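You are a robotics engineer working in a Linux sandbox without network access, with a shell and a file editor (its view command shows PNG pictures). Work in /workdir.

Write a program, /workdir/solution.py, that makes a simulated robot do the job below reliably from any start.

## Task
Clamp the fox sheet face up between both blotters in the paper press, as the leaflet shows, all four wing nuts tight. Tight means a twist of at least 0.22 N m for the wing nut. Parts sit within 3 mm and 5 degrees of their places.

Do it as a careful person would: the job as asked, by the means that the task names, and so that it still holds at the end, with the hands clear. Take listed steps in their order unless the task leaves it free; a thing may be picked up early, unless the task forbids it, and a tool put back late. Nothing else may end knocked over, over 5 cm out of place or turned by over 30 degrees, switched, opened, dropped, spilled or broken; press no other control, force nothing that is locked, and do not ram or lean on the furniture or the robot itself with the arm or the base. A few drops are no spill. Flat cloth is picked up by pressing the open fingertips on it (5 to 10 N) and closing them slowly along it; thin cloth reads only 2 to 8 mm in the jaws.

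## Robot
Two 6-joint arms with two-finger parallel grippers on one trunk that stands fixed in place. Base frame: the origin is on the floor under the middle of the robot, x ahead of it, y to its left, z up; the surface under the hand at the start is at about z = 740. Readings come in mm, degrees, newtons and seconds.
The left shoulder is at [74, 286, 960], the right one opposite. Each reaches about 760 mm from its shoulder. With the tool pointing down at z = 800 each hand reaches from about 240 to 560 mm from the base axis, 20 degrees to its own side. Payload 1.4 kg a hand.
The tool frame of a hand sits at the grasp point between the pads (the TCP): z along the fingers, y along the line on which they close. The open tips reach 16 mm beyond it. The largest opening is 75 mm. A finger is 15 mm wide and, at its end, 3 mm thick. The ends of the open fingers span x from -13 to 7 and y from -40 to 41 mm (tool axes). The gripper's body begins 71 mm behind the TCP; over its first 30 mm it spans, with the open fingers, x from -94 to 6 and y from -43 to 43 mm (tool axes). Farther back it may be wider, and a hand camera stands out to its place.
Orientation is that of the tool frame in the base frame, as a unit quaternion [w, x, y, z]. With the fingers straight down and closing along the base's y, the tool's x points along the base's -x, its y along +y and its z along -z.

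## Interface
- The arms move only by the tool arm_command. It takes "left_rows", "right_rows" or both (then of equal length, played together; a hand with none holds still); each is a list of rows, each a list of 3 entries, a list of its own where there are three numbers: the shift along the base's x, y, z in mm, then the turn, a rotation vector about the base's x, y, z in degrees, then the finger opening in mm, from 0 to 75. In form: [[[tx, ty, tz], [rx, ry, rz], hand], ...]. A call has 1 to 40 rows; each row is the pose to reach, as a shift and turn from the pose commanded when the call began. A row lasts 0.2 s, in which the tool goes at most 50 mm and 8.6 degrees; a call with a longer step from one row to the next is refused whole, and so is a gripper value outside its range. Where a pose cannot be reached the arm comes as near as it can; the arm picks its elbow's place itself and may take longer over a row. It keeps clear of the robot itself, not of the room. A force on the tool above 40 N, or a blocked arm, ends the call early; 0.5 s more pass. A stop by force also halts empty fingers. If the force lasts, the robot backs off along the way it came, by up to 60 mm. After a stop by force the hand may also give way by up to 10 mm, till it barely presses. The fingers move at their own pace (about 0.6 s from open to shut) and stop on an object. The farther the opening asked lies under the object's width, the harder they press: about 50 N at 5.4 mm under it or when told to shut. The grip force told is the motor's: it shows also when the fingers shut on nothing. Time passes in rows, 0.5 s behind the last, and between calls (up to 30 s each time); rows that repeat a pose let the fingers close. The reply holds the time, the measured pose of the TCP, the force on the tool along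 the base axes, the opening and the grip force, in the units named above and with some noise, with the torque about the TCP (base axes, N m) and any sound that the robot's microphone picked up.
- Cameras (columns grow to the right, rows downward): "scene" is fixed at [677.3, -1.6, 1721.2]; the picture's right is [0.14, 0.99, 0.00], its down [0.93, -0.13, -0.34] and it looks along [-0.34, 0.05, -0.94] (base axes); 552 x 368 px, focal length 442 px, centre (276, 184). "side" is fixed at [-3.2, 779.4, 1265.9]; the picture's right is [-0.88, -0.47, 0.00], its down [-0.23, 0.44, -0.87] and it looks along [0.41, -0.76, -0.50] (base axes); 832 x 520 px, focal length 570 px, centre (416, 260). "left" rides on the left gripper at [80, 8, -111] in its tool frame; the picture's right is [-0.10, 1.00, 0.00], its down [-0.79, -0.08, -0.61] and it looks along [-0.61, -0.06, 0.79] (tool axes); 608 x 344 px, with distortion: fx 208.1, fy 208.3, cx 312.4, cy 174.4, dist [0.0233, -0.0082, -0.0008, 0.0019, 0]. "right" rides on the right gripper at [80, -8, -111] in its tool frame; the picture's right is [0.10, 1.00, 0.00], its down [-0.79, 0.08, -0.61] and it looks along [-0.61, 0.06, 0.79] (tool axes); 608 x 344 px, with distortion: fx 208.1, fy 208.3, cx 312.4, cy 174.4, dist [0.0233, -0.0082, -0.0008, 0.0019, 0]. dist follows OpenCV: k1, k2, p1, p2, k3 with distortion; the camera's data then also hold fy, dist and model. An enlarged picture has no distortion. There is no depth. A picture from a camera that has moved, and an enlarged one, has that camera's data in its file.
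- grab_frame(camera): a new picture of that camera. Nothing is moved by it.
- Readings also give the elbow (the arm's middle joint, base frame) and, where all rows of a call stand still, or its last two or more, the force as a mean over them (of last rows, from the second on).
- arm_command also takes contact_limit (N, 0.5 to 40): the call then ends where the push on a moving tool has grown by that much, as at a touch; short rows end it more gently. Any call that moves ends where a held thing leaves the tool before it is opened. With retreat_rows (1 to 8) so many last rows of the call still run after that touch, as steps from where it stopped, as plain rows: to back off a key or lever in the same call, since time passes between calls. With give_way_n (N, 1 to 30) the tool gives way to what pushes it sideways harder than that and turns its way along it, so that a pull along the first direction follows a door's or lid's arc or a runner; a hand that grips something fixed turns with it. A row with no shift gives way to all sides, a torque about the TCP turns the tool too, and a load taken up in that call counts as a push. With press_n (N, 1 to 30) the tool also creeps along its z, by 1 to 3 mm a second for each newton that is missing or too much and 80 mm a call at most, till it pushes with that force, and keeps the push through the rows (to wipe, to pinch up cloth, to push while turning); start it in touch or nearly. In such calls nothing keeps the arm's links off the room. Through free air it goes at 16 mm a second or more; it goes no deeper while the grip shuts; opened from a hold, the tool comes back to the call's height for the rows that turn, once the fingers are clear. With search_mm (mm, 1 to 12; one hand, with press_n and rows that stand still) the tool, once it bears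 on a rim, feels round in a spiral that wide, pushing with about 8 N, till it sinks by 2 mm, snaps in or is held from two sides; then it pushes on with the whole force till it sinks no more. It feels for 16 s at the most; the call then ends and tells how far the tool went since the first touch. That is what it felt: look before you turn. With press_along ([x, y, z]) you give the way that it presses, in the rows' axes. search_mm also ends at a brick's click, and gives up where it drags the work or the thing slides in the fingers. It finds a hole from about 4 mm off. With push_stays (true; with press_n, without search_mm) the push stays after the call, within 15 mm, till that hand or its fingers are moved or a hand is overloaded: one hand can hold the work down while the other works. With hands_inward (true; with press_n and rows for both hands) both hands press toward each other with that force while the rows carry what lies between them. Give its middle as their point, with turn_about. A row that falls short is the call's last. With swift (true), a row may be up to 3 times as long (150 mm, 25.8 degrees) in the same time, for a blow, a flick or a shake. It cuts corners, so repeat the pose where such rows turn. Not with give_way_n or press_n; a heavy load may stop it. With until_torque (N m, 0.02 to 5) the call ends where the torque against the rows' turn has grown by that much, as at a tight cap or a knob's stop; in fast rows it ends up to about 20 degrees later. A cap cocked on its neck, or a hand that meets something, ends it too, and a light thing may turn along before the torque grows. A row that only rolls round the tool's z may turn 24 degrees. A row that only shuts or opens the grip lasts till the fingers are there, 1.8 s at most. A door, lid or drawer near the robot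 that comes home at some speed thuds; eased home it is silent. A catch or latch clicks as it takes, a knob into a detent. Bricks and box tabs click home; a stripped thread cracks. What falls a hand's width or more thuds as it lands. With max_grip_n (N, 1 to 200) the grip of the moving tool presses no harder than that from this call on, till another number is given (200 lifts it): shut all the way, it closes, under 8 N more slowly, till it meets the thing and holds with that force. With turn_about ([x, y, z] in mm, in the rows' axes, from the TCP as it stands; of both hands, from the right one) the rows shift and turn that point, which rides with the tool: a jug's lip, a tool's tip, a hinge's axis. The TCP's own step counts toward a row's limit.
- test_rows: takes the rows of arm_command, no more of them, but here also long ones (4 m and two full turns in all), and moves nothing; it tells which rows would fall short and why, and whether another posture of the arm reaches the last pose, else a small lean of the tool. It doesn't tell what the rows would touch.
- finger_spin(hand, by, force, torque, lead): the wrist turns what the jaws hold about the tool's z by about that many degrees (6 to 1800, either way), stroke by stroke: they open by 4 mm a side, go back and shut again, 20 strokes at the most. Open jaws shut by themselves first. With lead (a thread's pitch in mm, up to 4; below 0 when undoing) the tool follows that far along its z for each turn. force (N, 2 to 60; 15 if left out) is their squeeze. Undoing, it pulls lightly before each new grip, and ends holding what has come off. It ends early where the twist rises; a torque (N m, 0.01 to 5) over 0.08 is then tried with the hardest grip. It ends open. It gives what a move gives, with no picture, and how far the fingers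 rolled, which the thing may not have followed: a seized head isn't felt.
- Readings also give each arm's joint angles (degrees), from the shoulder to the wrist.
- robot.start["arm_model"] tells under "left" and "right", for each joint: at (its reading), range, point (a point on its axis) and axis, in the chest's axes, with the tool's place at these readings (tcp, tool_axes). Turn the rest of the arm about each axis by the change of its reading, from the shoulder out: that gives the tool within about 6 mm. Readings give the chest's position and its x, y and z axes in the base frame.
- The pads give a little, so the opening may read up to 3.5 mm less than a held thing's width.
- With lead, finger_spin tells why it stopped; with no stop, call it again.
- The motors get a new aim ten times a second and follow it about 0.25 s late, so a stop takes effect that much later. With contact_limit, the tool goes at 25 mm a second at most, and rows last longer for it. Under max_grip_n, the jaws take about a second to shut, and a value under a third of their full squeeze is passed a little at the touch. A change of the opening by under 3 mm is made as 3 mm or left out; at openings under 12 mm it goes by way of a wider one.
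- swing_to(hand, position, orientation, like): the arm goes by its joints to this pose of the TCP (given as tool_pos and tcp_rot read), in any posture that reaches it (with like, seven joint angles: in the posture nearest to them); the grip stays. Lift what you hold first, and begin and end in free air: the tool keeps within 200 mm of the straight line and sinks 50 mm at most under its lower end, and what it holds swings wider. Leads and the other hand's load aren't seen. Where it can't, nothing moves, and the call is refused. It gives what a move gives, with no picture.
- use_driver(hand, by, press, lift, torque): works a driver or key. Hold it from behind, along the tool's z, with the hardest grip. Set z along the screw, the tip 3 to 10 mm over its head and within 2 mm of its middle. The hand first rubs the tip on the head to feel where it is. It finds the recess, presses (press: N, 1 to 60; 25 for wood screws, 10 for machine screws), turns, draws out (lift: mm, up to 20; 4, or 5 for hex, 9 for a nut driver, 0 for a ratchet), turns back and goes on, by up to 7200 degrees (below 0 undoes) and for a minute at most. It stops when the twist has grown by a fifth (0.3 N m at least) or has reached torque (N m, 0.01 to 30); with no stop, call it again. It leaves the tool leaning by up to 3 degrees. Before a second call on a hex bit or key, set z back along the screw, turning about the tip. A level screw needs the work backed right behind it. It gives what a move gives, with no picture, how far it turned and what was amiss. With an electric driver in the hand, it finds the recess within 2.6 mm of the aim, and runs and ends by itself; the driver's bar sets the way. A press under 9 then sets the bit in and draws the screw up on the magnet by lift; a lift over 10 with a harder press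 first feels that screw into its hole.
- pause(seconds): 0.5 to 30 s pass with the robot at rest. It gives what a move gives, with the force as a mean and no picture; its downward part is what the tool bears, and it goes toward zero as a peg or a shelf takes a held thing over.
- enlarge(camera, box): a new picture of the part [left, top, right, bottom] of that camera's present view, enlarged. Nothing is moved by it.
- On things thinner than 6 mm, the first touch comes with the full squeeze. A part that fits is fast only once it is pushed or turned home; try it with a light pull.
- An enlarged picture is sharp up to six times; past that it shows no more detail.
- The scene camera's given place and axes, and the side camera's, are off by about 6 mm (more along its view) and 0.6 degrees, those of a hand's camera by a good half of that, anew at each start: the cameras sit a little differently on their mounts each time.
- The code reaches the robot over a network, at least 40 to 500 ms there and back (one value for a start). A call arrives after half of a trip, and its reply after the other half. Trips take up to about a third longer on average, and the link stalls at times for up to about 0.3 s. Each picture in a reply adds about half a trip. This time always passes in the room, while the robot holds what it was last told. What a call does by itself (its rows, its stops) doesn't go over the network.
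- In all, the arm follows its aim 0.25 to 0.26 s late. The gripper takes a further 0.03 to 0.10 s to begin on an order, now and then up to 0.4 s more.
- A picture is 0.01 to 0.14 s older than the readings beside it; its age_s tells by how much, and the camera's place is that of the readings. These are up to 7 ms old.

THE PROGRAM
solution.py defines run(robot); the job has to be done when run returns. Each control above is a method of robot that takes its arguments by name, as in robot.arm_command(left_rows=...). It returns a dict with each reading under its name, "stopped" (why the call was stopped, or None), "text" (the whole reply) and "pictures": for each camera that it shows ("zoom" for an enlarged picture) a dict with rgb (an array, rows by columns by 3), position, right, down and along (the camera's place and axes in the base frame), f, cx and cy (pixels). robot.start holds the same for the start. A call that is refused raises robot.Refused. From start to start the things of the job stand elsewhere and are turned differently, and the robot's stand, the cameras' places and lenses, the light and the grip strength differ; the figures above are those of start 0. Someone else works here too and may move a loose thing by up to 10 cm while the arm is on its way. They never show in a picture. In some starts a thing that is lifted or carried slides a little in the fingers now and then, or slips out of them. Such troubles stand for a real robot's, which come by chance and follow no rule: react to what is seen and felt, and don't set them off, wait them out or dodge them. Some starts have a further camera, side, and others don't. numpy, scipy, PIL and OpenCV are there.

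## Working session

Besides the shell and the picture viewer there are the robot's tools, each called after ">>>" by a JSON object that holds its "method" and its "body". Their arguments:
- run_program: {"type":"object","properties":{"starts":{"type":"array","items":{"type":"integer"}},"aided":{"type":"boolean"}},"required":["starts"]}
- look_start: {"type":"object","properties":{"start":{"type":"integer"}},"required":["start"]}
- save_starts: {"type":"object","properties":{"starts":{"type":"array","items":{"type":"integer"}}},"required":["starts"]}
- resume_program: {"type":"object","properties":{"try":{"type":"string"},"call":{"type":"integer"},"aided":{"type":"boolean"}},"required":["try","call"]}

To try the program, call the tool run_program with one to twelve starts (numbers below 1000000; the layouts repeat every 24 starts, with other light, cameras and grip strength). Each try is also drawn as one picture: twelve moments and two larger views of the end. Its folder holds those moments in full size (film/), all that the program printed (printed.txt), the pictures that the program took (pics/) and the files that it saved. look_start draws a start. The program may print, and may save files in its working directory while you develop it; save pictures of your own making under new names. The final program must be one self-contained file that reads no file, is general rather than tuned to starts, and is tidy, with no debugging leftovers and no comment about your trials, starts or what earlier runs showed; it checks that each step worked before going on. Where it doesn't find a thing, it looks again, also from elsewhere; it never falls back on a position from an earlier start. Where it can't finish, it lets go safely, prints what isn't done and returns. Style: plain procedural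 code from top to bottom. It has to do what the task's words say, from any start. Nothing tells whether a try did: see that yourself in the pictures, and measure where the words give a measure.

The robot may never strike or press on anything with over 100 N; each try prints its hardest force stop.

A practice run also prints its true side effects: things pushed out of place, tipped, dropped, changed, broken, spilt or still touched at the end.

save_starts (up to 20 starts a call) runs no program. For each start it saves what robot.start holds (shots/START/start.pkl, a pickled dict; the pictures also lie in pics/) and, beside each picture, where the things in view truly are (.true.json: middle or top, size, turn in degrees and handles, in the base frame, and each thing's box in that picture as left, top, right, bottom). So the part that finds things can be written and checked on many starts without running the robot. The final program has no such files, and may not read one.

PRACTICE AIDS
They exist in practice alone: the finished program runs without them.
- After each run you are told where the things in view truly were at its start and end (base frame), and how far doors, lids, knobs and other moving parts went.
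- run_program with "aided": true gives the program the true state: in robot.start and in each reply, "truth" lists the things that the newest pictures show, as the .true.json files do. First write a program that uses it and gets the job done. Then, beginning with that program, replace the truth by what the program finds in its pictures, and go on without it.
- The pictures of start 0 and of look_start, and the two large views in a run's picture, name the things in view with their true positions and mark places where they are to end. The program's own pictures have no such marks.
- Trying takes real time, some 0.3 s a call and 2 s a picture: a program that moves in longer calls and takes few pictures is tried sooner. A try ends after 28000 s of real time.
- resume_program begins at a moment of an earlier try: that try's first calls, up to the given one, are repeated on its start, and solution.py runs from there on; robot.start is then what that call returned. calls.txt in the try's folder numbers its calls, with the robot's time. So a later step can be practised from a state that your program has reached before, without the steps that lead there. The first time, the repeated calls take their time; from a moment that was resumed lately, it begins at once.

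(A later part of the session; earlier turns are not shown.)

```bash
cd /workdir && cat src/e_survey.py src/f_cal.py src/g_grip.py
```

```text
# ---------------------------------------------------------------- finding the things

MAP = np.stack(np.meshgrid(np.arange(180, 820, 2.0), np.arange(-600, 820, 2.0), indexing="ij"), -1)
# Where the sheets stand in their rack, in the order in which they are laid.
SLOTS = [(BLOTTER, 2, 67), (FOX, 49, 57.5), (BLOTTER, -48, 67)]


def new_part(kind, T, state="loose"):
    return SimpleNamespace(kind=kind, T=T, state=state, offset=np.zeros(3))


def box_of(part):
    return part.T @ flat(*part.kind.middle), part.kind.half


def stud_foot(i):
    return apply(job.base, STUDS[i])


def obstacles():
    """Boxes (pose, half sizes) round everything that the arms must keep clear of."""
    if not job.nuts and not job.washers:
        return {"unknown": (flat(750, 0, 750), (500, 1200, 130))}
    boxes = {"table": (job.board @ flat(200, 0, -58), (410, 1200, 50)),
             "board": (job.board @ flat(0, 0, -20), (*BOARD, 20)),
             "leaflet": (job.board @ pose(rot(Y, 31), [255, 60, 120]), (6, 270, 165)),
             "shirts": (job.board @ flat(100, -850, 40), (250, 380, 60)),
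             "base": (job.base @ flat(0, 0, -11), (*PRESS, 11)),
             "rack": (job.rack @ flat(0, 0, 14), (50, 70, 14))}
    for i, stud in enumerate(STUDS):
        boxes["stud%d" % i] = (job.base @ flat(*stud + STUD_HEIGHT / 2 * Z), (4, 4, STUD_HEIGHT / 2))
    if job.plate.state != "held":
        boxes["plate"] = (job.plate.T @ flat(0, 0, PLATE_THICK / 2), (*PRESS, PLATE_THICK / 2))
        boxes["handle"] = (job.plate.T @ flat(0, 0, HANDLE_TOP / 2), (*HANDLE, HANDLE_TOP / 2))
    for part in job.sheets + job.washers + job.nuts:
        if part.state != "held":
            boxes[name_of(part)] = box_of(part)
    return boxes


def name_of(part):
    return "handle" if part is job.plate else "part%d" % id(part)


def map_points(z):
    return np.dstack([MAP, np.full(MAP.shape[:2], z)])


def top_down(view, z):
    """The view drawn as a map of the level z, and which of the map's cells it shows."""
    return sample(view.image, project(view, map_points(z))), in_sight(view, map_points(z))


def masked_mean(values, mask, kernel):
    total, weight = (cv2.filter2D(a.astype("f4"), -1, kernel.astype("f4"), borderType=cv2.BORDER_CONSTANT)
                     for a in (values * mask, mask))
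    return total / np.maximum(weight, 0.5 * kernel.sum())


def peaks(score, apart, count):
    """Map cells of the highest scores, at least so many mm apart."""
    score, cells = score.copy(), []
    for _ in range(count):
        cell = np.unravel_index(score.argmax(), score.shape)
        if score[cell] > 0:
            cells.append(cell)
        score[np.linalg.norm(MAP - MAP[cell], axis=2) < apart] = 0
    return cells


def rectangles(evidence, half, z, yaws, allowed, count):
    """Poses of the rectangles that best match a map of evidence for (1) and against (-1) them."""
    reach = 2 * int(np.hypot(*half) / 2) + 20
    offsets = np.stack(np.meshgrid(*[np.arange(-reach, reach + 1, 2.0)] * 2, indexing="ij"), -1)
    scores = []
    for yaw in yaws:
        beyond = (np.abs(offsets @ rot(Z, yaw)[:2, :2]) - half).max(-1)
        kernel = np.where(beyond < 0, 1, -1.0 * (beyond < 18)).astype("f4")
        scores.append(cv2.filter2D(evidence.astype("f4"), -1, kernel, borderType=cv2.BORDER_CONSTANT))
    scores = np.array(scores)
    return [flat(*MAP[cell], z, yaws[scores[:, cell[0], cell[1]].argmax()])
            for cell in peaks(scores.max(0) * allowed, 150, count)]


def over_board(points, margin):
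    return (np.abs(apply(inv(job.board), points)[..., :2]) < np.add(BOARD, margin)).all(-1)


def find_board(view):
    image, shown = top_down(view, BOARD_Z)
    bare = shown & (woody(image) < 0.2) & (bluish(image) < 0.2) & (image[..., 1] > 30)
    near = (np.abs(MAP - [490, 100]) < [200, 350]).all(-1)
    table, board = np.percentile(greenness(image)[bare & near], [15, 85])
    evidence = (2 * ramp(greenness(image), table, board) - 1) * bare
    boards = rectangles(evidence, BOARD, BOARD_Z, np.arange(-8, 8.1, 1), near, 1)
    if not boards:
        raise Trouble("the drawing board was not found")
    rim = [along_sides(corners(BOARD), 40) + (green_inside,)]
    job.board = fit(view, boards[0], rim, [10, 10, 0.01, 0.01, 0.01, 2], [6, 4, 2])[0]


def wooden_rectangles(view):
    image, shown = top_down(view, 762)
    evidence = (2 * woody(image) - 1) * shown * (apply(inv(job.board), map_points(762))[..., 0] > -BOARD[0] - 25)
    return rectangles(evidence, PRESS, 762, np.arange(0, 180, 5), over_board(map_points(762), 60), 3)


def whole_board(margin):
    return apply(job.board, corners(np.add(BOARD, margin)))


def locate_base(view, guess, reach):
    return locate(view, BASE, swivelled(guess, (0, -4, 4)), reach, [30, 30, 30, 5, 5, 5])


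def locate_plate(view, guess, reach):
    """The plate as it lies like the guess, or tilted from that where this fits clearly better."""
    guesses = nudged(best_overlaps(view, PLATE, swivelled(guess, (0, -4, 4)), reach)[0])
    level, level_fit = best_fit(view, PLATE, guesses, 5, [30, 30, 3, 0.3, 0.3, 5], 0.94)
    tilted, tilted_fit = best_fit(view, PLATE, [level] + guesses, 5, [30, 30, 4, 3, 3, 5], max(0.85, level_fit - 0.02))
    return (tilted, tilted_fit) if tilted_fit > level_fit + 0.03 else (level, level_fit)


def find_boards(view, look):
    """Tells the press base from the plate among the wooden rectangles; returns their poses or None."""
    base, plate = None, None
    for T in wooden_rectangles(view):
        close = look(apply(T, corners(PRESS)), 25)
        as_base, base_fit = locate_base(close, levelled(T, BASE_Z), 20)
        as_plate, plate_fit = locate_plate(close, levelled(T, BOARD_Z), 20) if base_fit < 0.6 else (None, 0)
        show("board", close, T[:3, 3], base_fit, plate_fit)  # DEV
        if base_fit >= 0.6 and base is None:
            base = as_base
        if plate_fit > 0.55 and plate is None:
            plate = as_plate
        if base is not None and plate is not None:
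            break
    return base, plate


def slot_pose(rack, index):
    kind, y, z = SLOTS[index]
    return rack @ pose(rot(X, 2 if kind is FOX else -2) @ np.c_[-X, Z, Y], [0, y, z])


def find_rack(view, look):
    """Finds the rack by the blotters that stand in it; returns its pose or None."""
    standing = [i for i in (0, 2) if job.sheets[i].state == "racked"]
    blotters = make_kind([apply(slot_pose(np.eye(4), i), BLOTTER.body[0]) for i in standing], bluish, blue_inside, 5)
    image, shown = top_down(view, 830)
    allowed = shown & over_board(map_points(830), 30) & (box_distance(job.base, (*PRESS, 99), map_points(830)) > 30)
    for cell in peaks(cv2.GaussianBlur((bluish(image) * allowed).astype("f4"), (0, 0), 20), 100, 2):
        guesses = [flat(*MAP[cell], BOARD_Z, yaw) @ flat(*-blotters.middle * [1, 1, 0]) for yaw in range(-24, 25, 4)]
        close = look(apply(guesses[6], np.vstack(blotters.body)), 45)
        rack, found = locate(close, blotters, guesses, 45, [30, 30, 2, 1, 1, 5])
        show("rack", close, rack[:3, 3], heading(rack[:3, 0]), found)  # DEV
        if found > 0.35:
            return levelled(rack, BOARD_Z)
    return None


def hidden_by_things(view, z):
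    """Which cells of the map of the level z are covered by the large things or hidden behind them."""
    bodies = [apply(job.base, BASE.body[0]), apply(job.plate.T, PLATE.body[0]), apply(job.rack, block((70, 70), 0, 28))]
    bodies += [apply(sheet.T, sheet.kind.body[0]) for sheet in job.sheets if sheet.state == "racked"]
    mask = np.zeros(view.image.shape[:2], "u1")
    for body in bodies + view.screens:
        if apply(inv(view.T), body)[:, 2].min() > 20:
            cv2.fillConvexPoly(mask, cv2.convexHull(project(view, body).astype("i4")), 1)
    return sample(mask.astype("f4"), project(view, map_points(z))) > 0.1


def resting_poses(kind, x, y):
    """The ways in which a nut or a washer can lie at this place, and how far a fit may leave them."""
    level = BOARD_Z if over_board([x, y, BOARD_Z], 0) else TABLE_Z
    if kind is NUT:
        upright = [flat(x, y, level, yaw) for yaw in range(0, 180, 15)]
        lying = [flat(x, y, level + 8, yaw) @ pose(rot(X, -90), -10 * Y) for yaw in range(0, 360, 15)]
        return upright + lying, [20, 20, 1.5, 4, 4, 15]
    beyond = np.abs(apply(inv(job.board), [x, y, BOARD_Z])[:2]) - BOARD
    if abs(beyond.max()) > 14:
        return [flat(x, y, level + 4)], [20, 20, 1.5, 2, 2, 1]
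    poses = [flat(x, y, BOARD_Z + 4), flat(x, y, TABLE_Z + 4)]
    for axis in np.flatnonzero(beyond > -14):
        downhill = job.board[:3, axis] * np.sign(([x, y, BOARD_Z] - job.board[:3, 3]) @ job.board[:3, axis])
        poses += [pose(rot(np.cross(Z, downhill), tilt), [x, y, BOARD_Z + 1.5]) for tilt in (22, 40)]
    return poses, [20, 20, 1.5, 10, 10, 10]


def find_small(view, look, kind, wanted):
    """The loose nuts or washers that the view shows, each confirmed by a closer look."""
    image, shown = top_down(view, 754)
    shown &= ~hidden_by_things(view, 754)
    radius = np.hypot(*np.mgrid[-30:31:2, -30:31:2])
    inner = 10 if kind is WASHER else 14
    values = kind.likeness(image)
    score = (masked_mean(values, shown, radius < inner)
             - masked_mean(values, shown, (radius > inner + 4) & (radius < inner + 12)))
    if kind is WASHER:
        score *= 1 - ramp(cv2.blur(brassy(image).astype("f4"), (9, 9)), 0.05, 0.2)
    local = apply(inv(job.board), map_points(754))
    allowed = shown & over_board(map_points(754), 100) & (np.abs(local[..., 0]) < BOARD[0] + 22)
    parts = []
    for cell in peaks((score - 0.08) * allowed, 20, wanted + 4):
        guesses, spread = resting_poses(kind, *MAP[cell])
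        close = look([*MAP[cell], 754], 35)
        T, found = locate(close, kind, guesses, 14, spread, 4)
        show("small", close, MAP[cell], score[cell], T[:3, 3], tilt_of(T), found)  # DEV
        if found > 0.55 and all(np.linalg.norm(T[:3, 3] - part.T[:3, 3]) > 12 for part in parts):
            parts.append(new_part(kind, T))
        if len(parts) == wanted:
            break
    return parts


def survey():
    """The first look round: sets the world's level by the press base and finds all the things."""
    find_board(scene_view(map_points(BOARD_Z)[::30, ::30], 0))
    base, _ = find_boards(scene_view(whole_board(60), 0), scene_view)
    if base is None:
        raise Trouble("the press base was not found")
    job.base = levelled(base, BASE_Z)
    job.scene_pose = job.base @ inv(base) @ job.scene_pose
    view = scene_view(whole_board(100), 0)
    find_board(view)
    job.plate = new_part(PLATE, find_boards(view, scene_view)[1])
    job.sheets = [new_part(kind, None, "racked") for kind, _, _ in SLOTS]
    job.rack = find_rack(view, scene_view)
    for i, sheet in enumerate(job.sheets):
        sheet.T = slot_pose(job.rack, i)
    job.washers = find_small(view, scene_view, WASHER, 4)
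    job.nuts = find_small(view, scene_view, NUT, 4)


# ---------------------------------------------------------------- calibration

def finger_edges():
    """The outlines of the fully open fingers as the hand's camera sees them."""
    rim = np.array([[5, 17.8, -35], [5.5, 7.45, -11.4], [5.5, 2.55, 15.5], [5.5, 0, 15.5],
                    [-5.8, -0.2, 16], [-30, 0.5, -11]]) + 37.5 * Y
    P, D = along_sides(rim, 7, closed=False)
    return [(P, D, dark_inside), (P * [1, -1, 1], D * [-1, 1, -1], dark_inside)]


def calibration_poses(arm):
    """A few widely different postures from which the hand's camera sees the press base."""
    options = []
    for distance in (240, 310, 380, 450):
        for yaw, lean, sway in itertools.product(range(-150, 151, 25), (-15, 5, 25), (-30, -15, 0, 15, 30)):
            R = rot(X, sway) @ pointing_down(yaw, lean)
            sight = R @ [-0.45, 0, 0.89]
            T = pose(R, job.base[:3, 3] - distance * sight - R @ arm.mount[:3, 3])
            q, room = joints_for(arm, T)
            if sight[2] < -0.58 and room > 4 and clearance(arm_balls(arm, q, 75)) > 45:
                options.append((q, T))
        if distance > 300 and len(options) > 20:
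            break
    if len(options) < 5:
        raise Trouble("the %s hand cannot look at the press base" % arm.name)
    scale = np.array([1, 1, 1, 1.5, 1.5, 0.6])
    chosen = [min(options, key=lambda o: o[0][5])]
    while len(chosen) < 5:
        chosen.append(max(options, key=lambda o: min(np.linalg.norm((o[0] - c[0]) * scale) for c in chosen)))
    return sorted(chosen, key=lambda o: o[0][5])


def solve_errors(arm, sightings, mounts):
    """Fits the arm's errors to where its camera truly was, and to where that sees the fingertips."""
    tips = np.median([apply(inv(M), [0, 0, 10]) for M in mounts], axis=0) if mounts else None

    def misses(errors):
        arm.errors = errors
        mount = camera_mount(arm)
        terms = [between(true_pose(arm, q, play), camera @ inv(mount)) / ([0.8] * 3 + [0.15] * 3)
                 for q, play, camera in sightings]
        if mounts:
            terms.append((apply(mount, tips) - [0, 0, 10]) / 0.05)
        return np.concatenate(terms + [errors / ERROR_SPREAD])

    result = least_squares(misses, arm.errors, x_scale=ERROR_SPREAD, loss="soft_l1", f_scale=3, ftol=1e-4)
    arm.errors = result.x
    log("cal", arm.name, len(sightings), len(mounts), result.x, "rms", np.sqrt(np.mean(result.fun ** 2)))  # DEV


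def calibrate(arm):
    sightings, mounts = [], []
    fingertips = [[6, 45, 16], [6, -45, 16], [6, 55, -30], [6, -55, -30]]
    for q, T in calibration_poses(arm):
        travel(arm, T if joints_for(arm, T)[1] > 0 else true_pose(arm, q), 75)
        note(job.robot.pause(seconds=0.5))
        view = hand_view(arm, np.vstack([apply(job.base, corners(PRESS)), apply(tool_pose(arm), fingertips)]), 15)
        seen, found = locate_base(view, job.base, 55)
        show("cal", view, found)  # DEV
        if found > 0.5:
            sightings.append((arm.q, arm.play, job.base @ inv(seen) @ view.T))
        view.T, view.screens = arm.mount, []
        seen, found = fit(view, np.eye(4), finger_edges(), [6, 6, 6, 0.3, 0.3, 0.3], [16, 10, 6, 3, 2])
        log("tips", between(np.eye(4), seen), found)  # DEV
        if found > 0.7:
            mounts.append(inv(seen) @ arm.mount)
        if len(sightings) == 1:
            solve_errors(arm, sightings, mounts)
    if len(sightings) < 3 or not mounts:
        raise Trouble("the %s hand's camera could not be calibrated" % arm.name)
    solve_errors(arm, sightings, mounts)


# ---------------------------------------------------------------- taking and holding

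TIP_CORNERS = np.array([[6.0, 0, 17], [-5.5, 0, 17]])
# Widths of the parts where they are gripped, and the opening with which the fingers come.
HUB, WINGS, WASHER_WIDTH = (16, 30), (39.5, 54), (22, 36)


def tips_round(point, R, level):
    """The tool pose with the very ends of the fingers round the point and down on the level."""
    T = pose(R, point - R @ [0.3 + 4 * -R[2, 0], 0, 13])
    return shifted(T, (level - apply(T, TIP_CORNERS)[:, 2].min()) * Z)


def can_reach(arm, T, opening, skip, load=None, lift=45):
    """Whether the hand fits at T, and above it, with the fingers' ends allowed on the surface."""
    q, room = joints_for(arm, T)
    if room < 1 or joints_for(arm, shifted(T, lift * Z))[1] < 0:
        return False
    balls = arm_balls(arm, q, opening, load)
    ends = np.linalg.norm(balls[:, :3] - apply(T, 17 * Z), axis=1) < opening / 2 + 22
    floors = ("table", "board", "base", "plate")
    return (clearance(balls[~ends], skip) > 5 and clearance(balls[ends], tuple(skip) + floors) > 1.5
            and clearance(balls[ends] + [0, 0, 6, 0], skip) > 1.5)


def look_at(arm, part, spread, reach=18, guesses=None):
    """Finds a loose part anew with the hand's camera."""
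    view = hand_view(arm, apply(part.T, np.vstack(part.kind.body)), reach + 4)
    T, found = locate(view, part.kind, guesses or [part.T], reach, spread)
    show("look", view, between(part.T, T), found)  # DEV
    if found < 0.5:
        raise Trouble("a part is not where it was seen")
    part.T = T


def rise(arm, height, speed=15):
    return glide(arm, shifted(tool_pose(arm), height * Z), speed=speed)


def push(arm, shift, speed=4):
    """Shifts the commanded pose, whatever the tool meets: the soft arm then presses or drags."""
    count = int(np.linalg.norm(shift) / speed) + 1
    return checked(send(arm, [shifted(arm.command, shift * (i + 1) / count) for i in range(count)]))


def bear_down(arm, T, depth=4):
    """Goes straight to T and on downward until the soft arm rests lightly on what is there."""
    checked(glide(arm, T, shifted(T, -depth * Z), speed=7))
    for _ in range(4):
        before = tool_pose(arm)[2, 3]
        if before > T[2, 3] - depth + 3.5 and arm.force[2] > 2.5:
            return
        push(arm, -3 * Z)
        log("bear", tool_pose(arm)[2, 3] - T[2, 3], arm.force)  # DEV
        if before - tool_pose(arm)[2, 3] < 0.6:
            return


def take_hold(arm, part, width, slack=3.5):
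    """Shuts the fingers on a part and notes how it lies in the hand."""
    gap = fingers(arm, 0)
    log("gap", gap, width)  # DEV
    if not width - slack - 1 < gap < width + 1.5:
        raise Trouble("the fingers did not close on the part as they should")
    arm.held, arm.hold, part.state = part, inv(tool_pose(arm)) @ part.T, "held"
    carry(arm, arm.hold)


def carry(arm, hold):
    half = arm.held.kind.half
    step = max(8, half.max() / 4)
    points = box_points(np.maximum(half - 3, 0), step) + arm.held.kind.middle
    arm.hold, arm.load = hold, np.c_[apply(hold, points), np.full(len(points), 3.0)]


def let_go(arm, opening, state="loose"):
    fingers(arm, opening)
    if arm.held:
        arm.held.T, arm.held.state = tool_pose(arm) @ arm.hold, state
    arm.held = arm.hold = arm.load = None


def check_hold(arm, view=None):
    """Measures how the small part in the hand lies now."""
    part, tool = arm.held, tool_pose(arm)
    view = view or hand_view(arm, apply(tool @ arm.hold, np.vstack(part.kind.body)), 10)
    own = SimpleNamespace(**{**vars(view), "T": inv(tool) @ view.T,
                             "screens": [apply(inv(tool), body) for body in view.screens]})
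    rule = edge_of_held(part.kind)
    hold, found = locate(own, rule, [arm.hold], 6, [4, 1, 2, 2, 8, 5])
    show("hold", own, hold[:3, 3], between(arm.hold, hold), found)  # DEV
    if found < 0.4:
        raise Trouble("the part is no longer in the hand as it was")
    carry(arm, hold)


def edge_of_held(kind):
    return kind


def pick_small(arm, part, grasp, size):
    """Picks up a nut or a washer; grasp(pose of the part) gives the tool pose to take it with."""
    width, opening = size
    spread = resting_poses(part.kind, *part.T[:2, 3])[1]
    travel(arm, shifted(grasp(part.T), 42 * Z), opening)
    look_at(arm, part, spread)
    above = shifted(grasp(part.T), (part.kind.half[2] * 2 + 4) * Z)
    checked(glide(arm, above))
    settle(arm, above, 1.5)
    look_at(arm, part, spread, 6)
    T = grasp(part.T)
    bear_down(arm, T)
    log("down", between(T, tool_pose(arm)), arm.force)  # DEV
    take_hold(arm, part, width)
    checked(rise(arm, 30))
    check_hold(arm)
```

```bash
cd /workdir && cat src/h_sheets.py src/i_plate.py
```

```text
# ---------------------------------------------------------------- sheets

SHEET_OPENING, SHEET_BITE, SLIDING_OPENING = 26, 28, 14
# Let go at this tilt, a sheet is neither drawn along by the finger nor pushed away by it.
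NEUTRAL_TILT = 36


def stack_height(count):
    return sum(2 * sheet.kind.half[2] for sheet in job.sheets[:count])


def sheet_places(index):
    """The poses that the sheet may have on the base; a blotter may lie either way up."""
    kind = job.sheets[index].kind
    return [job.base @ flat(0, 0, stack_height(index) + kind.half[2], yaw) @ pose(rot(Y, flip), 0 * Z)
            for yaw in (0, 180) for flip in ((0,) if kind is FOX else (0, 180))]


def propped(place, kind, tilt):
    """The sheet with its far edge at its place and its held edge raised."""
    return turned(place, apply(place, -kind.half[1] * Y), unit(np.cross(place[:3, 1], Z)), tilt)


def sheet_grip(kind, side, lean):
    """The tool in the sheet's axes, holding the middle of its top edge."""
    R = np.c_[side * X, side * Z, -Y] @ rot(Y, -lean)
    return pose(R, (kind.half[1] - SHEET_BITE) * Y - R @ (16 * Z))


def easing_down(place, kind, hold, tilt):
    """The opening, and the tool poses, in which the lower finger lets the sheet's edge sink and leaves it."""
    R = (propped(place, kind, tilt) @ inv(hold))[:3, :3]
    width, back, up_finger = 2 * kind.half[1], place[:3, 1], propped(place, kind, tilt)[:3, 1]
    last = np.degrees((15 + 12 * up_finger[2]) / width)
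    opening = min(74, 2 * width * np.sin(np.radians(tilt - last - 2)))
    first = tilt - np.degrees(np.arcsin(opening / 2 / width))
    tip = [0, -np.sign(R[2, 1]) * opening / 2, 16]
    bite = kind.half[1] - apply(inv(hold), 16 * Z)[1]
    edges = [(apply(propped(place, kind, a), kind.half[1] * Y), depth)
             for a, depth in zip(np.linspace(first, last, 4), np.linspace(bite - 6, 12, 4))]
    poses = [pose(R, edge - depth * up_finger - R @ tip) for edge, depth in edges[1:]]
    return opening, poses + [shifted(poses[-1], 22 * back), shifted(poses[-1], 22 * back + 30 * Z)]


def plan_sheet(index):
    """The arm, grip, place and tilt that lay this sheet best, with room to spare."""
    sheet, options = job.sheets[index], []
    skip = [name_of(other) for other in job.sheets[:index + 1]]
    for arm, side, lean in itertools.product(job.arms, (1, -1), (-12, 0, 12, 24, 36)):
        grip = sheet_grip(sheet.kind, side, lean)
        taking = [sheet.T @ grip, shifted(sheet.T @ grip, 50 * Z)]
        room = min(joints_for(arm, T)[1] for T in taking)
        if room < 2 or not posture_ok(arm, taking[0], SHEET_OPENING, 6, skip):
            continue
        for place in sheet_places(index):
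            for tilt in sorted(range(28, 70, 4), key=lambda tilt: abs(tilt - NEUTRAL_TILT)):
                held = propped(place, sheet.kind, tilt) @ grip
                opening, poses = easing_down(place, sheet.kind, inv(grip), tilt)
                least = min([room] + [joints_for(arm, T)[1] for T in [held, shifted(held, 30 * Z)] + poses])
                if (least > 2 and posture_ok(arm, held, 4, 8, skip)
                        and all(posture_ok(arm, T, opening, 8, skip + ["base"]) for T in poses[2:])):
                    rating = min(least, 8) - abs(lean) / 4 - abs(tilt - NEUTRAL_TILT) - 2 * arm.side
                    options.append((rating, arm, grip, place, tilt))
                    break
    if not options:
        raise Trouble("no hand can bring the sheet to the press")
    return max(options, key=lambda o: o[0])[1:]


def take_sheet(arm, sheet, grip):
    above = shifted(sheet.T @ grip, 50 * Z)
    beside = shifted(above, 55 * sheet.T[:3, 2])
    travel(arm, beside if posture_ok(arm, beside, SHEET_OPENING, 10) else above, SHEET_OPENING)
    view = hand_view(arm, apply(sheet.T, sheet.kind.body[0]), 15)
    view.screens.append(apply(sheet.T, block((56, 18), 0, 12) - (sheet.kind.half[1] - 9) * Y))
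    guesses = [shifted(sheet.T, aside * sheet.T[:3, 2]) for aside in (0, 5, -5, 10, -10)]
    T, found = best_fit(view, sheet.kind, guesses, 5, [6, 6, 2, 1, 0.7, 3])
    show("sheet", view, between(sheet.T, T), found)  # DEV
    if found < 0.4:
        raise Trouble("a sheet is not where it was seen")
    sheet.T = T
    checked(glide(arm, shifted(T @ grip, 50 * Z), shifted(T @ grip, 38 * Z)))
    settle(arm, shifted(T @ grip, 38 * Z), 2.5)
    checked(glide(arm, T @ grip, speed=10))
    settle(arm, T @ grip, 1.2)
    take_hold(arm, sheet, 2 * sheet.kind.half[2])
    checked(rise(arm, 50, 12))


def see_held_sheet(arm):
    """Measures how the sheet lies in the hand; along its line of sight the camera tells little."""
    sheet, expected = arm.held, tool_pose(arm) @ arm.hold
    view = scene_view(apply(expected, sheet.kind.body[0]), 25)
    guesses = [expected @ flat(0, slid, 0) for slid in (0, -8, -16)]
    T, found = best_fit(view, sheet.kind, guesses, 6, [5, 5, 0.02, 1, 1, 3])
    show("held", view, between(expected, T), found)  # DEV
    if found < 0.45:
        raise Trouble("the sheet is not in the hand as it was")
    sight = unit(T[:3, 3] - view.T[:3, 3])
    off_plane = (T[:3, 3] - expected[:3, 3]) @ expected[:3, 2]
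    carry(arm, inv(tool_pose(arm)) @ shifted(T, -0.7 * sight * off_plane / (sight @ expected[:3, 2])))


def lay_sheet(arm, place, tilt):
    """Holds the sheet's far edge just over its line, lets the near edge down and draws the finger out."""
    sheet = arm.held
    wanted = propped(place, sheet.kind, tilt)
    travel(arm, shifted(wanted, 30 * Z) @ inv(arm.hold))
    see_held_sheet(arm)
    T = shifted(wanted, 11 * Z) @ inv(arm.hold)
    checked(glide(arm, T, speed=10))
    settle(arm, T, 1.2, 3)
    see_held_sheet(arm)
    checked(glide(arm, shifted(wanted, 2.5 * Z) @ inv(arm.hold), speed=4))
    log("touch", between(wanted, tool_pose(arm) @ arm.hold), arm.force)  # DEV
    opening, poses = easing_down(place, sheet.kind, arm.hold, tilt)
    let_go(arm, opening, "laid")
    sheet.T = place
    checked(glide(arm, *poses, speed=10))
    park(arm)


def sheet_offset(index, reach):
    """How far a laid sheet is from its place, in the base's axes: shift in x and y, and turn.

    The upper blotter shows a clear edge only where it juts over the lower one, elsewhere a faint shade.
    """
    sheet = job.sheets[index]
    level = job.base @ flat(0, 0, stack_height(index + 1) - sheet.kind.half[2])
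    view = scene_view(apply(level, corners(sheet.kind.half)), 35)
    P, D = along_sides(corners(sheet.kind.half), 30)
    normals = np.cross(D, Z)
    levers = np.c_[normals[:, :2], np.radians(np.cross(P, normals)[:, 2])]
    shown = in_sight(view, apply(level, P)) & uncovered(view.T[:3, 3], apply(level, P), view.screens, 4)

    def seen(rule):
        expected, span = level @ flat(*sheet.offset[:2], 0, sheet.offset[2]), reach * pixels_per_mm(view, level)
        spots, _, strength = find_edges(view, expected, P, D, rule, span)
        job.last_fit = view, spots, strength * shown, strength * shown  # DEV
        jut = ((apply(inv(level), back_project(view, spots, level[2, 3])) - P) * normals).sum(1)
        return jut, strength * shown / max(shown.sum(), 40)

    clear_jut, clear = seen(blue_outside if sheet.kind is FOX else blue_inside)
    faint_jut, faint = seen(shaded_outside) if index == 2 else (0, 0 * clear)
    beneath = levers @ job.sheets[0].offset if index == 2 else -99
    best = sheet.offset
    for step, count in ((1, reach), (0.15, 8)):
        shifts = np.arange(-count, count + 1) * step
        trials = best + np.array(list(itertools.product(shifts, shifts, np.arange(-8, 9) * step * 0.6)))
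        juts = trials @ levers.T
        score = (np.exp(-((np.maximum(juts, beneath) - clear_jut) / (0.6 + step)) ** 2 / 2) @ clear
                 + (np.exp(-((juts - faint_jut) / (0.6 + step)) ** 2 / 2) * (juts < beneath - 1)) @ faint / 2)
        best = trials[np.argmax(score - 0.002 * np.linalg.norm(trials - sheet.offset, axis=1))]
    show("laid", view, index, best, score.max(), shown.sum())  # DEV
    if score.max() < 0.3:
        raise Trouble("a sheet is not on the base")
    sheet.offset, sheet.T = best, level @ flat(*best[:2], 0, best[2])
    return best


def sliding_pose(sheet, shift):
    """The arm and the tool pose that put the fingertips on a laid sheet and hide little of its outline."""
    options, skip = [], [name_of(other) for other in job.sheets if other.state == "laid"]
    outline = apply(sheet.T, along_sides(corners(sheet.kind.half), 8)[0])
    spots = apply(sheet.T, corners((30, 18), sheet.kind.half[2]))
    for arm, lean, yaw in itertools.product(job.arms, (0, 8, 16, 24), range(0, 360, 20)):
        spot = min(spots, key=lambda spot: np.linalg.norm(spot - arm.root))
        R = rot(np.cross(unit((spot - arm.root) * [1, 1, 0]), Z), lean) @ pointing_down(yaw)
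        T = tips_round(spot, R, spot[2])
        q, room = joints_for(arm, T)
        room = min(room, joints_for(arm, shifted(T, shift + 20 * unit(shift)))[1])
        if room > 4 and can_reach(arm, T, SLIDING_OPENING, skip, lift=25):
            shown = uncovered(job.scene_pose[:3, 3], outline, arm_bodies(arm, q), 4).reshape(2, 2, -1)
            options.append((min(room, 15) - lean / 3 - 20 * abs(R[2, 1]) + 2 * shown.sum((0, 2)).min()
                            - np.linalg.norm(spot - arm.root) / 20, arm, T))
    if not options:
        raise Trouble("no hand can reach a sheet that is out of place")
    return max(options, key=lambda o: o[0])[1:]


def slide_sheet(index):
    """Presses the fingertips on a laid sheet and draws it toward its place under the fixed camera.

    The soft arm first takes up a lead of some centimetres, which is given back before it lifts off.
    """
    sheet = job.sheets[index]
    way = -unit(sheet.offset[:2])
    ahead, left = job.base[:3, :2] @ way, -sheet.offset[:2] @ way
    arm, T = sliding_pose(sheet, left * ahead)
    log("slide with", arm.name, T[:3, 2], T[:3, 0], sheet.offset)  # DEV
    travel(arm, shifted(T, 18 * Z), SLIDING_OPENING)
    bear_down(arm, T, 2)
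    pressed = shifted(tool_pose(arm), -DEPTH[index] * Z)
    checked(glide(arm, pressed, shifted(pressed, ahead), speed=4))
    trace = []  # DEV
    for _ in range(30):
        before, left = left, -sheet_offset(index, 6)[:2] @ way
        trace.append(round(float(left), 1))  # DEV
        if left < 0.5:
            break
        push(arm, np.clip(0.7 * left, 1 if before - left > 0.3 else 2, 5) * ahead, 1.5)
    log("slid", trace, sheet.offset)  # DEV
    checked(send(arm, [shifted(forward(arm, arm.q), -4 * Z)]))
    checked(rise(arm, 25, 8))
    park(arm)


def true_up(index):
    """Measures a laid sheet and slides it to its place where that is needed."""
    for tolerance in (1.5, 1.5, 1.8, 2, 2.2):
        if np.hypot(*sheet_offset(index, 24)[:2]) < tolerance:
            return
        slide_sheet(index)
        rel("blotter", "fox sheet")  # DEV
    if np.hypot(*sheet_offset(index, 10)[:2]) > 3:
        raise Trouble("a sheet could not be brought to its place")


DEPTH = (10, 7, 7)


def stack_sheets():
    for index, sheet in enumerate(job.sheets):
        arm, grip, place, tilt = plan_sheet(index)
        log("PLAN", arm.name, tilt, grip[:3, 2])  # DEV
        take_sheet(arm, sheet, grip)
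        lay_sheet(arm, place, tilt)
        rel("blotter", "fox sheet"); snapshot("laid%d" % index)  # DEV
        true_up(index)
        if index == 1:
            sheet_offset(0, 10)


# ---------------------------------------------------------------- plate

HANDLE_OPENING, PLATE_WEIGHT = 50, 3.6


def plate_place():
    return job.base @ flat(0, 0, stack_height(3))


def handle_grips():
    """Tool poses in the plate's axes that hold the handle over the middle, each with its lean."""
    grips = []
    for yaw, lean in itertools.product((0, 180), range(-20, 51, 5)):
        R = pointing_down(yaw, lean)
        T = pose(R, 27 * Z - R @ [-2, 0, 5])
        grips.append((shifted(T, max(0, PLATE_THICK + 4 - apply(T, TIP_CORNERS)[:, 2].min()) * Z), lean))
    return grips


def room_along(arm, poses):
    return min(joints_for(arm, T)[1] for T in poses)


def plan_plate():
    """The arm, the grip and the place with which the plate can be both taken and laid."""
    options = []
    for arm, (grip, lean), yaw in itertools.product(job.arms, handle_grips(), (0, 180)):
        place = plate_place() @ flat(0, 0, 0, yaw)
        ends = [job.plate.T @ grip, place @ grip]
        room = room_along(arm, ends + [shifted(T, 75 * Z) for T in ends])
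        if room > 1 and all(posture_ok(arm, T, HANDLE_OPENING, 1, ["handle", "plate"]) for T in ends):
            options.append((min(room, 18) - abs(lean) / 4, arm, grip, place))
    if not options:
        raise Trouble("no hand can bring the plate to the press")
    log("plate room", max(o[0] for o in options))  # DEV
    return max(options, key=lambda o: o[0])[1:]


def take_handle(arm, grip):
    travel(arm, shifted(job.plate.T @ grip, 45 * Z), HANDLE_OPENING)
    view = hand_view(arm, apply(job.plate.T, corners(PRESS)), 30)
    seen, found = locate_plate(view, job.plate.T, 20)
    show("plate", view, between(job.plate.T, seen), found)  # DEV
    if found < 0.45:
        raise Trouble("the plate is not where it was seen")
    job.plate.T = seen
    settle(arm, shifted(seen @ grip, 45 * Z), 3)
    checked(glide(arm, seen @ grip, speed=10))
    settle(arm, seen @ grip, 1.5)
    take_hold(arm, job.plate, 2 * HANDLE[1])


def see_plate_in_hand(arm):
    """Measures with the hand's camera how the plate hangs in the fingers."""
    expected = tool_pose(arm) @ arm.hold
    view = hand_view(arm, apply(expected, corners(PRESS)), 20)
    guesses = [turned(expected, tool_pose(arm)[:3, 3], expected[:3, 1], a) for a in (0, 3, -3, 7, -7)]
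    T, found = best_fit(view, PLATE, guesses, 4, [3, 3, 3, 3, 3, 1])
    show("inhand", view, between(expected, T), found)  # DEV
    if found < 0.45:
        raise Trouble("the plate is not in the hand as it was")
    carry(arm, inv(tool_pose(arm)) @ T)


def see_held_plate(arm, reach):
    """Measures with the fixed camera where the plate hangs over the base."""
    expected = tool_pose(arm) @ arm.hold
    view = scene_view(apply(expected, corners(PRESS)), 25)
    T, found = best_fit(view, PLATE, nudged(expected), reach, [10, 10, 0.02, 0.02, 0.02, 3], 0.88)
    show("plate", view, between(expected, T), found)  # DEV
    if found < 0.45:
        raise Trouble("the plate is not in the hand as it was")
    carry(arm, inv(tool_pose(arm)) @ T)


def wiggle(arm, radius, twist, sink, rows=16):
    """Circles the commanded pose outward and back to the middle, turning to and fro and sinking."""
    commands = []
    for i in range(1, rows + 1):
        size, phase = np.sin(np.pi * i / rows), i * np.pi / 3
        shift = [size * radius * np.cos(phase), size * radius * np.sin(phase), -sink * min(1, 2 * i / rows)]
        commands.append(twisted(arm.command, np.r_[shift, 0, 0, size * twist * np.sin(0.63 * phase)]))
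    return checked(send(arm, commands))


def height_over(arm, place):
    return (tool_pose(arm) @ arm.hold)[2, 3] - place[2, 3]


def lower_plate(arm, place):
    """Brings the plate's holes over the studs and lets it down on them; tells whether it went on."""
    tips = STUD_HEIGHT - stack_height(3)
    above = shifted(place, (tips + 6) * Z)
    for _ in range(4):
        settle(arm, above @ inv(arm.hold), 0.8, 4)
        see_held_plate(arm, 5)
        off = between(tool_pose(arm) @ arm.hold, above)
        log("hover", off, arm.sag)  # DEV
        if np.hypot(*off[:2]) < 1 and abs(off[5]) < 0.5:
            break
    checked(glide(arm, shifted(place, (tips - 6) * Z) @ inv(arm.hold), speed=3))
    for radius in (3, 5, 8):
        log("lower", height_over(arm, place) - tips, arm.force)  # DEV
        if height_over(arm, place) < tips - 8:
            break
        wiggle(arm, radius, radius / 3, 5)
    log("lower", height_over(arm, place) - tips, arm.force)  # DEV
    if height_over(arm, place) > tips - 8:
        checked(rise(arm, 15, 5))
        return False
    arm.weight = 0
    push(arm, -(height_over(arm, place) + 12) * Z, 3)
    for _ in range(4):
        before = height_over(arm, place)
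        wiggle(arm, 2, 0.5, 5, 8)
        log("seat", height_over(arm, place), arm.force)  # DEV
        if before - height_over(arm, place) < 0.7 and before < 4:
            return True
    arm.weight = PLATE_WEIGHT
    checked(rise(arm, tips + 10, 5))
    return False


def lay_plate():
    arm, grip, place = plan_plate()
    log("PLAN", arm.name, grip[:3, 2])  # DEV
    take_handle(arm, grip)
    arm.weight = PLATE_WEIGHT
    lifted = shifted(tool_pose(arm), 70 * Z)
    checked(glide(arm, lifted, speed=10))
    log("lifted", between(tool_pose(arm), lifted))  # DEV
    settle(arm, lifted, 4)
    see_plate_in_hand(arm)
    travel(arm, shifted(place, 60 * Z) @ inv(arm.hold), speed=30)
    log('arrived', between(tool_pose(arm) @ arm.hold, shifted(place, 60 * Z)))  # DEV
    see_held_plate(arm, 12)
    checked(glide(arm, shifted(place, 40 * Z) @ inv(arm.hold), speed=8))
    if not any(lower_plate(arm, place) for _ in range(4)):
        raise Trouble("the plate does not go on the studs")
    arm.sag = np.zeros(6)
    checked(send(arm, [forward(arm, arm.q)]))
    let_go(arm, HANDLE_OPENING, "laid")
    job.plate.T = place
    checked(rise(arm, 45))
```

```bash
cd /workdir && cat src/dev.py exp5.py exp6.py off.py t5.py lg2.sh; echo ------; cat exp4.py; python3 tab.py 0 24 | cut -c1-250
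```

```text
# development aids
import pickle, time, os
np.set_printoptions(precision=2, suppress=True, linewidth=200)
_n = [0]
def log(*a):
    with open('log.txt', 'a') as f:
        print('[%.0f #%d]' % (getattr(job, 'now', 0), getattr(job, 'calls', 0)), *[('%.2f' % x if isinstance(x, (float, np.floating)) else x) for x in a], file=f)
def overlay(view):
    im = np.ascontiguousarray(view.image[:, :, ::-1].astype('u1'))
    v, uv, w, g = getattr(job, 'last_fit', (None,) * 4)
    if v is view:
        for p, gg, ww in zip(uv, g, w):
            if abs(p).max() < 5000: cv2.circle(im, (int(p[0]), int(p[1])), 1, (0, 255, 0) if gg > .3 else (0, 0, 255) if ww > .3 else (255, 0, 0), -1)
    return im
def show(name, view, *a, **extra):
    _n[0] += 1
    os.makedirs('dbg', exist_ok=True)
    f = 'dbg/%03d_%s' % (_n[0], name)
    cv2.imwrite(f + '.jpg', overlay(view), [1, 88])
    pickle.dump(dict(rgb=view.image.astype('u1'), T=view.T, f=view.f, centre=view.centre, screens=view.screens, tools=[tool_pose(x) for x in job.arms], gaps=[x.gap for x in job.arms], **extra), open(f + '.pkl', 'wb'))
    log(f[4:], *a)
def load_view(f):
    d = pickle.load(open(f, 'rb'))
    return SimpleNamespace(image=d['rgb'].astype('f4'), **d)
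class Spy:
    def __init__(s, r): s.r = r; s.start = r.start; s.Refused = r.Refused; job.calls = 0; job.truth = r.start.get('truth')
    def __getattr__(s, k):
        def call(**kw):
            job.calls += 1
            r = getattr(s.r, k)(**kw)
            job.now = r.get('time_s', getattr(job, 'now', 0))
            if r.get('truth'): job.truth = r['truth']
            odd = [l for l in r['text'].split('\n') if not l.startswith(('time_s', 'left_', 'right_', 'chest', 'left joints', 'right joints', 'taken')) and 'times; it has' not in l]
            if odd: log('   >>', k, ' | '.join(odd)[:400])
            return r
        return call
KINDS = dict(NUT=NUT, WASHER=WASHER, PLATE=PLATE, BLOTTER=BLOTTER, FOX=FOX)
class _P(pickle.Pickler):
    def persistent_id(s, o):
        for k, v in KINDS.items():
            if o is v: return k
class _U(pickle.Unpickler):
    def persistent_load(s, k): return KINDS[k]
def snapshot(name):
    d = {k: v for k, v in vars(job).items() if k not in ('robot', 'last_fit')}
    with open('state_%s.pkl' % name, 'wb') as f: _P(f).dump((d, job.robot.start))
    log('snapshot', name)
def load_state(f):
    d, start = _U(open(f, 'rb')).load()
    vars(job).update(d)
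    for a in job.arms: a.weight = getattr(a, 'weight', 0.0)
    return start
def restore(robot, f):
    start = load_state(f); calls = job.calls
    now = robot.start
    job.robot = Spy(robot); job.robot.start = start; job.calls = calls
    if 'left_tool_pos' in now: note(now)
def truth(name):
    return [t for t in job.truth if t['name'] == name]
def shot(name, cam, P, pad):
    if cam == 'side': v = enlarged('side', camera_pose(job.robot.start['pictures']['side']), P, pad)
    elif cam == 'scene': v = scene_view(P, pad)
    else: v = hand_view(cam, P, pad)
    show(name, v); return v
def record(arm, part, options):
    with open('moves.pkl', 'ab') as f: pickle.dump((arm.name, np.array([inverse(arm, T)[0] for T in part]), arm.q, arm.held and arm.held.kind.half[0], arm.force, arm.torque, arm.gap, list(options)), f)
def begin(robot):
    job.robot=Spy(robot)
    job.arms=[make_arm('left'),make_arm('right')];note(robot.start)
    job.scene_pose=camera_pose(robot.start['pictures']['scene'])
    job.nuts=job.washers=[]
    for a in job.arms: park(a)
    survey()
    for a in job.arms:
        calibrate(a)
    snapshot('cal')
def rel(*names):
    job.robot.grab_frame(camera='scene')
    b=truth('press base')[0]
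    log('TRUE',[(t['name'][:3],np.subtract(t['centre'],b['centre']).tolist(),wrap(t['yaw']-b['yaw'],180)) for name in names for t in truth(name) if t['tilt'] not in (88,92)])

def resume(robot, name):
    import glob
    best = None
    for f in sorted(glob.glob('/workdir/runs/*/state_%s.pkl' % name))[::-1][:60]:
        d, _ = _U(open(f, 'rb')).load()
        miss = abs(d['now'] - robot.start['time_s'])
        if best is None or miss < best[0]: best = (miss, f)
        if miss < 1.2: break
    restore(robot, best[1]); log('RESUMED', best[1][14:], best[0])
def run(robot):
    begin(robot);L,R=job.arms
    stack_sheets()
    rel("blotter", "fox sheet");snapshot("sheets")
def run(robot):
    resume(robot,'plate');L,R=job.arms
    shot('side','side',apply(job.base,corners(PRESS)),20)
    for yaw,lean in ((0,50),):
        Rm=pointing_down(yaw,lean)
        T=pose(Rm,job.base[:3,3]+[-150,0,15])
        print(joints_for(L,T))
        travel(L,T,75)
        shot('low',L,apply(job.base,corners(PRESS,-10))[1:3],20)
        shot('low',L,apply(job.base,corners(PRESS,-10))[1:2],30)
# offline job state from the saved truth
from lib import *
import json,glob,lib
class FR:
    Refused=Exception
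def things(s):
    d={}
    for f in glob.glob(f'shots/{s}/pics/*.true.json'):
        t=json.load(open(f));th=t if isinstance(t,list) else t.get('things',t)
        for x in th: d[(x['name'],tuple(x['centre']))]=x
    return list(d.values())
def setup(s):
    r=FR();r.start=pickle.load(open(f'shots/{s}/start.pkl','rb'));job.robot=r
    job.arms=[make_arm('left'),make_arm('right')];note(r.start)
    for a in job.arms: a.q=np.array([85*a.side,-5,5,-20,0,0.]);a.command=forward(a,a.q)
    job.scene_pose=camera_pose(r.start['pictures']['scene'])
    th=things(s);g=lambda n:[x for x in th if x['name']==n]
    h=dict(centre=np.add(g('fox sheet')[0]['centre'],[0,-49,0]),yaw=-90);job.board=flat(h['centre'][0]-45,h['centre'][1]+260,748,0)
    b=g('press base')[0];job.base=flat(*b['centre'][:2],BASE_Z,b['yaw']+90)
    job.base=job.base@flat(0,0,0,0 if b['size'][0]<b['size'][1] else 90)
    p=g('press plate')[0];job.plate=new_part(PLATE,flat(*p['centre'][:2],748,p['yaw']+(90 if p['size'][0]<p['size'][1] else 0)))
    job.rack=flat(*h['centre'][:2],748,h['yaw']+90)
    job.sheets=[new_part(k,slot_pose(job.rack,i),'racked') for i,(k,_,_) in enumerate(SLOTS)]
    job.washers=[]
    for w in g('spacer washer'):
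        c=np.array(w['centre']);T=flat(*c)
        if w.get('tilt',0)>10:
            l=apply(inv(job.board),c);ax=int(np.argmax(np.abs(l[:2])-BOARD));dn=job.board[:3,ax]*np.sign(l[ax])
            T=pose(rot(np.cross(Z,dn),w['tilt']),c)
        job.washers.append(new_part(WASHER,T))
    job.nuts=[]
    for n in g('wing nut'):
        c=n['centre']
        job.nuts.append(new_part(NUT,flat(c[0],c[1],748+8,n['yaw'])@pose(rot(X,-90),-10*Y) if n.get('tilt',0)>45 else flat(c[0],c[1],748,n['yaw'])))
lib.log=lambda *a:print(*[('%.1f'%x if isinstance(x,(float,np.floating)) else x) for x in a])
def after_sheets():
    for i,sh in enumerate(job.sheets): sh.T=sheet_places(i)[0];sh.state='laid'
from off import *
for s in range(24):
    setup(s);after_sheets()
    try:
        lib.log=lambda *a:print(s,'%.0f'%a[1],end=' ')
        arm,grip,place=plan_plate();print(arm.name,'lean %.0f'%np.degrees(np.arcsin(abs(grip[0,2]))), joints_for(arm,job.plate.T@grip)[0].round(),joints_for(arm,place@grip)[0].round())
    except Trouble as e: print(s,'NONE',job.plate.T[:2,3],heading(job.plate.T[:3,0]),job.base[:2,3],heading(job.base[:3,0]))
#!/bin/bash
for d in /workdir/runs/$1*; do echo "== $d"; sed -n "/${3:-.}/,\$p" $d/log.txt | grep "$2" | sed -e 's/^\[[0-9]* //' -e "s/'//g" -e 's/\.0\([],)]\)/\1/g' -e 's/  */ /g' -e 's/, /,/g' | cut -c1-${4:-170}; grep -A40 Traceback $d/printed.txt | tail -1; done
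------
def begin(robot):
    job.robot=Spy(robot)
    job.arms=[make_arm('left'),make_arm('right')];note(robot.start)
    job.scene_pose=camera_pose(robot.start['pictures']['scene'])
    job.nuts=job.washers=[]
    for a in job.arms: park(a)
    survey()
    for a in job.arms[::-1]:
        calibrate(a)
        if a.name=='right': park(a)
    snapshot('cal')
def run(robot):
    begin(robot);L,R=job.arms
    nut=max(job.nuts,key=lambda n:n.T[1,3])
    for flip in (0,180):
        grasp=lambda T:tips_round(apply(T,4*Z),pointing_down(heading(T[:3,0])+flip,0),T[2,3])
        if can_reach(L,grasp(nut.T),30,[name_of(nut)]): break
    else: log('no grasp');return
    pick_small(L,nut,grasp,HUB)
    i=int(np.argmin([np.linalg.norm(stud_foot(i)-L.root) for i in range(4)]));tip=stud_foot(i)+STUD_HEIGHT*Z
    yaw=heading(tip-L.root)+100
    T=flat(*tip,0)@inv(pose(pointing_down(yaw).T,L.hold[:3,3]))
    travel(L,shifted(T,28*Z));settle(L,shifted(T,28*Z))
    shot('stud',L,[tip,tip-35*Z,tip+45*Z],10)
    snapshot('hover')
0 4 | F 483,-111 | B 503,34@-87 | P 469,273@-3 | W 281,168 295,432 344,22 349,74 | N 326,-246 326,-184 326,-122 342,-73@87/t90
1 4 | F 533,-11 | B 508,200@-90 | P 523,455@-90 | W 334,592 375,382 394,600/t37 474,327 | N 370,0@20/t90 376,-84 376,40 387,-160@90/t90
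2 4 | F 533,-11 | B 508,200@-90 | P 539,542@0 | W 332,544 341,211 355,321 375,427 | N 369,-100@14/t90 376,-146 376,-22 377,20@148/t90
3 4 | F 583,-61 | B 558,150@-90 | P 597,409@-86 | W 374,273/t40 381,188 384,523 536,539 | N 426,-196 426,-10 438,-86@70/t90 441,-143@-55/t90
4 4 | F 533,-61 | B 508,150@-90 | P 533,407@83 | W 324,164/t40 339,289 377,518 608,272 | N 376,-196 376,-134 376,-72 376,-10
5 4 | F 583,-11 | B 560,167@-91 | P 584,480@-96 | W 385,338 392,230 393,550 422,598/t46 | N 426,-146 426,-84 426,-22 426,40
6 4 | F 533,-211 | B 508,0@-90 | P 523,255@-90 | W 344,128 360,392 440,132 504,379 | N 376,-346 376,-284 376,-222 394,-150@-165/t90
7 4 | F 533,-111 | B 508,100@-90 | P 523,355@-90 | W 324,112/t44 345,413 374,312 440,502/t30 | N 364,-240@-21/t90 365,-194@-120/t90 376,-122 376,-60
8 4 | F 583,-11 | B 558,200@-90 | P 573,455@-90 | W 382,441 395,281 413,586 489,329 | N 405,55@138/t90 412,-34@92/t90 426,-146 426,-84
9 4 | F 533,-111 | B 508,100@-90 | P 523,355@-90 | W 322,489/t33 341,387 358,223 415,476 | N 376,-246 376,-184 376,-122 376,-60
10 4 | F 583,-11 | B 558,200@-90 | P 507,597@-2/t4 | W 372,381/t33 372,491/t31 407,242 435,426 | N 425,49@-112/t90 426,-146 426,-84 426,-22
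11 4 | F 483,-211 | B 458,0@-90 | P 470,355@163 | W 273,106/t38 274,48/t42 340,150 497,171 | N 320,-295@-64/t90 326,-346 326,-222 326,-160
12 4 | F 483,-11 | leaflet 740,233 | B 458,200@-90 | P 478,549@30 | W 282,570 311,481 422,333 532,332 | N 326,-84 326,-22 326,40 333,-152@136/t90
13 4 | F 483,-111 | B 458,100@-90 | P 473,355@-90 | W 275,499/t32 285,427 306,54 474,229 | N 326,-246 326,-184 337,-82@178/t90 343,-129@-36/t90
14 4 | F 533,-211 | B 508,0@-90 | P 549,335@-2 | W 329,111 371,316 392,127 446,125 | N 354,-243@154/t90 376,-346 376,-284 376,-160
15 4 | F 533,-161 | B 508,50@-90 | P 523,305@-90 | W 335,438 370,173 415,430 477,173 | N 376,-234 376,-172 376,-110 384,-306@-57/t90
16 4 | F 483,-161 | B 458,50@-90 | P 510,300@3 | W 273,221/t36 286,394 311,273 320,448/t41 | N 326,-296 326,-234 326,-172 326,-110
17 4 | F 533,-111 | B 508,100@-90 | P 523,355@-90 | W 332,363 370,222 463,485 529,234 | N 367,-174@-5/t90 376,-246 376,-60 389,-133@-134/t90
18 4 | F 533,-61 | B 508,150@-90 | P 523,405@-90 | W 324,220/t40 342,367 393,529 503,537 | N 376,-196 376,-134 376,-72 378,5@72/t90
19 4 | F 483,-161 | B 458,50@-90 | P 519,295@2 | W 275,193/t43 303,426 341,184 386,428 | N 312,-315@-179/t90 326,-234 326,-172 326,-110
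20 4 | F 483,-161 | B 466,19@-89 | P 481,369@-177 | W 274,245/t38 326,214 447,212 493,209 | N 309,-216@-65/t90 326,-172 326,-110 327,-280@-84/t90
21 4 | F 583,-161 | B 558,50@-90 | P 540,258@92 | W 396,437 397,74 469,449/t39 530,449/t44 | N 425,-189@91/t90 426,-296 426,-234 426,-110
22 4 | F 483,-61 | B 433,144@179 | P 498,431@-170 | W 274,388/t40 300,223 325,481 351,336 | N 326,-180@-162/t90 326,-134 326,-72 334,-38@-6/t90
23 4 | F 583,-61 | B 532,166@75 | P 573,405@-90 | W 392,496 405,366 417,419 461,531 | N 426,-134 426,-72 426,-10 442,-212@35/t90
```

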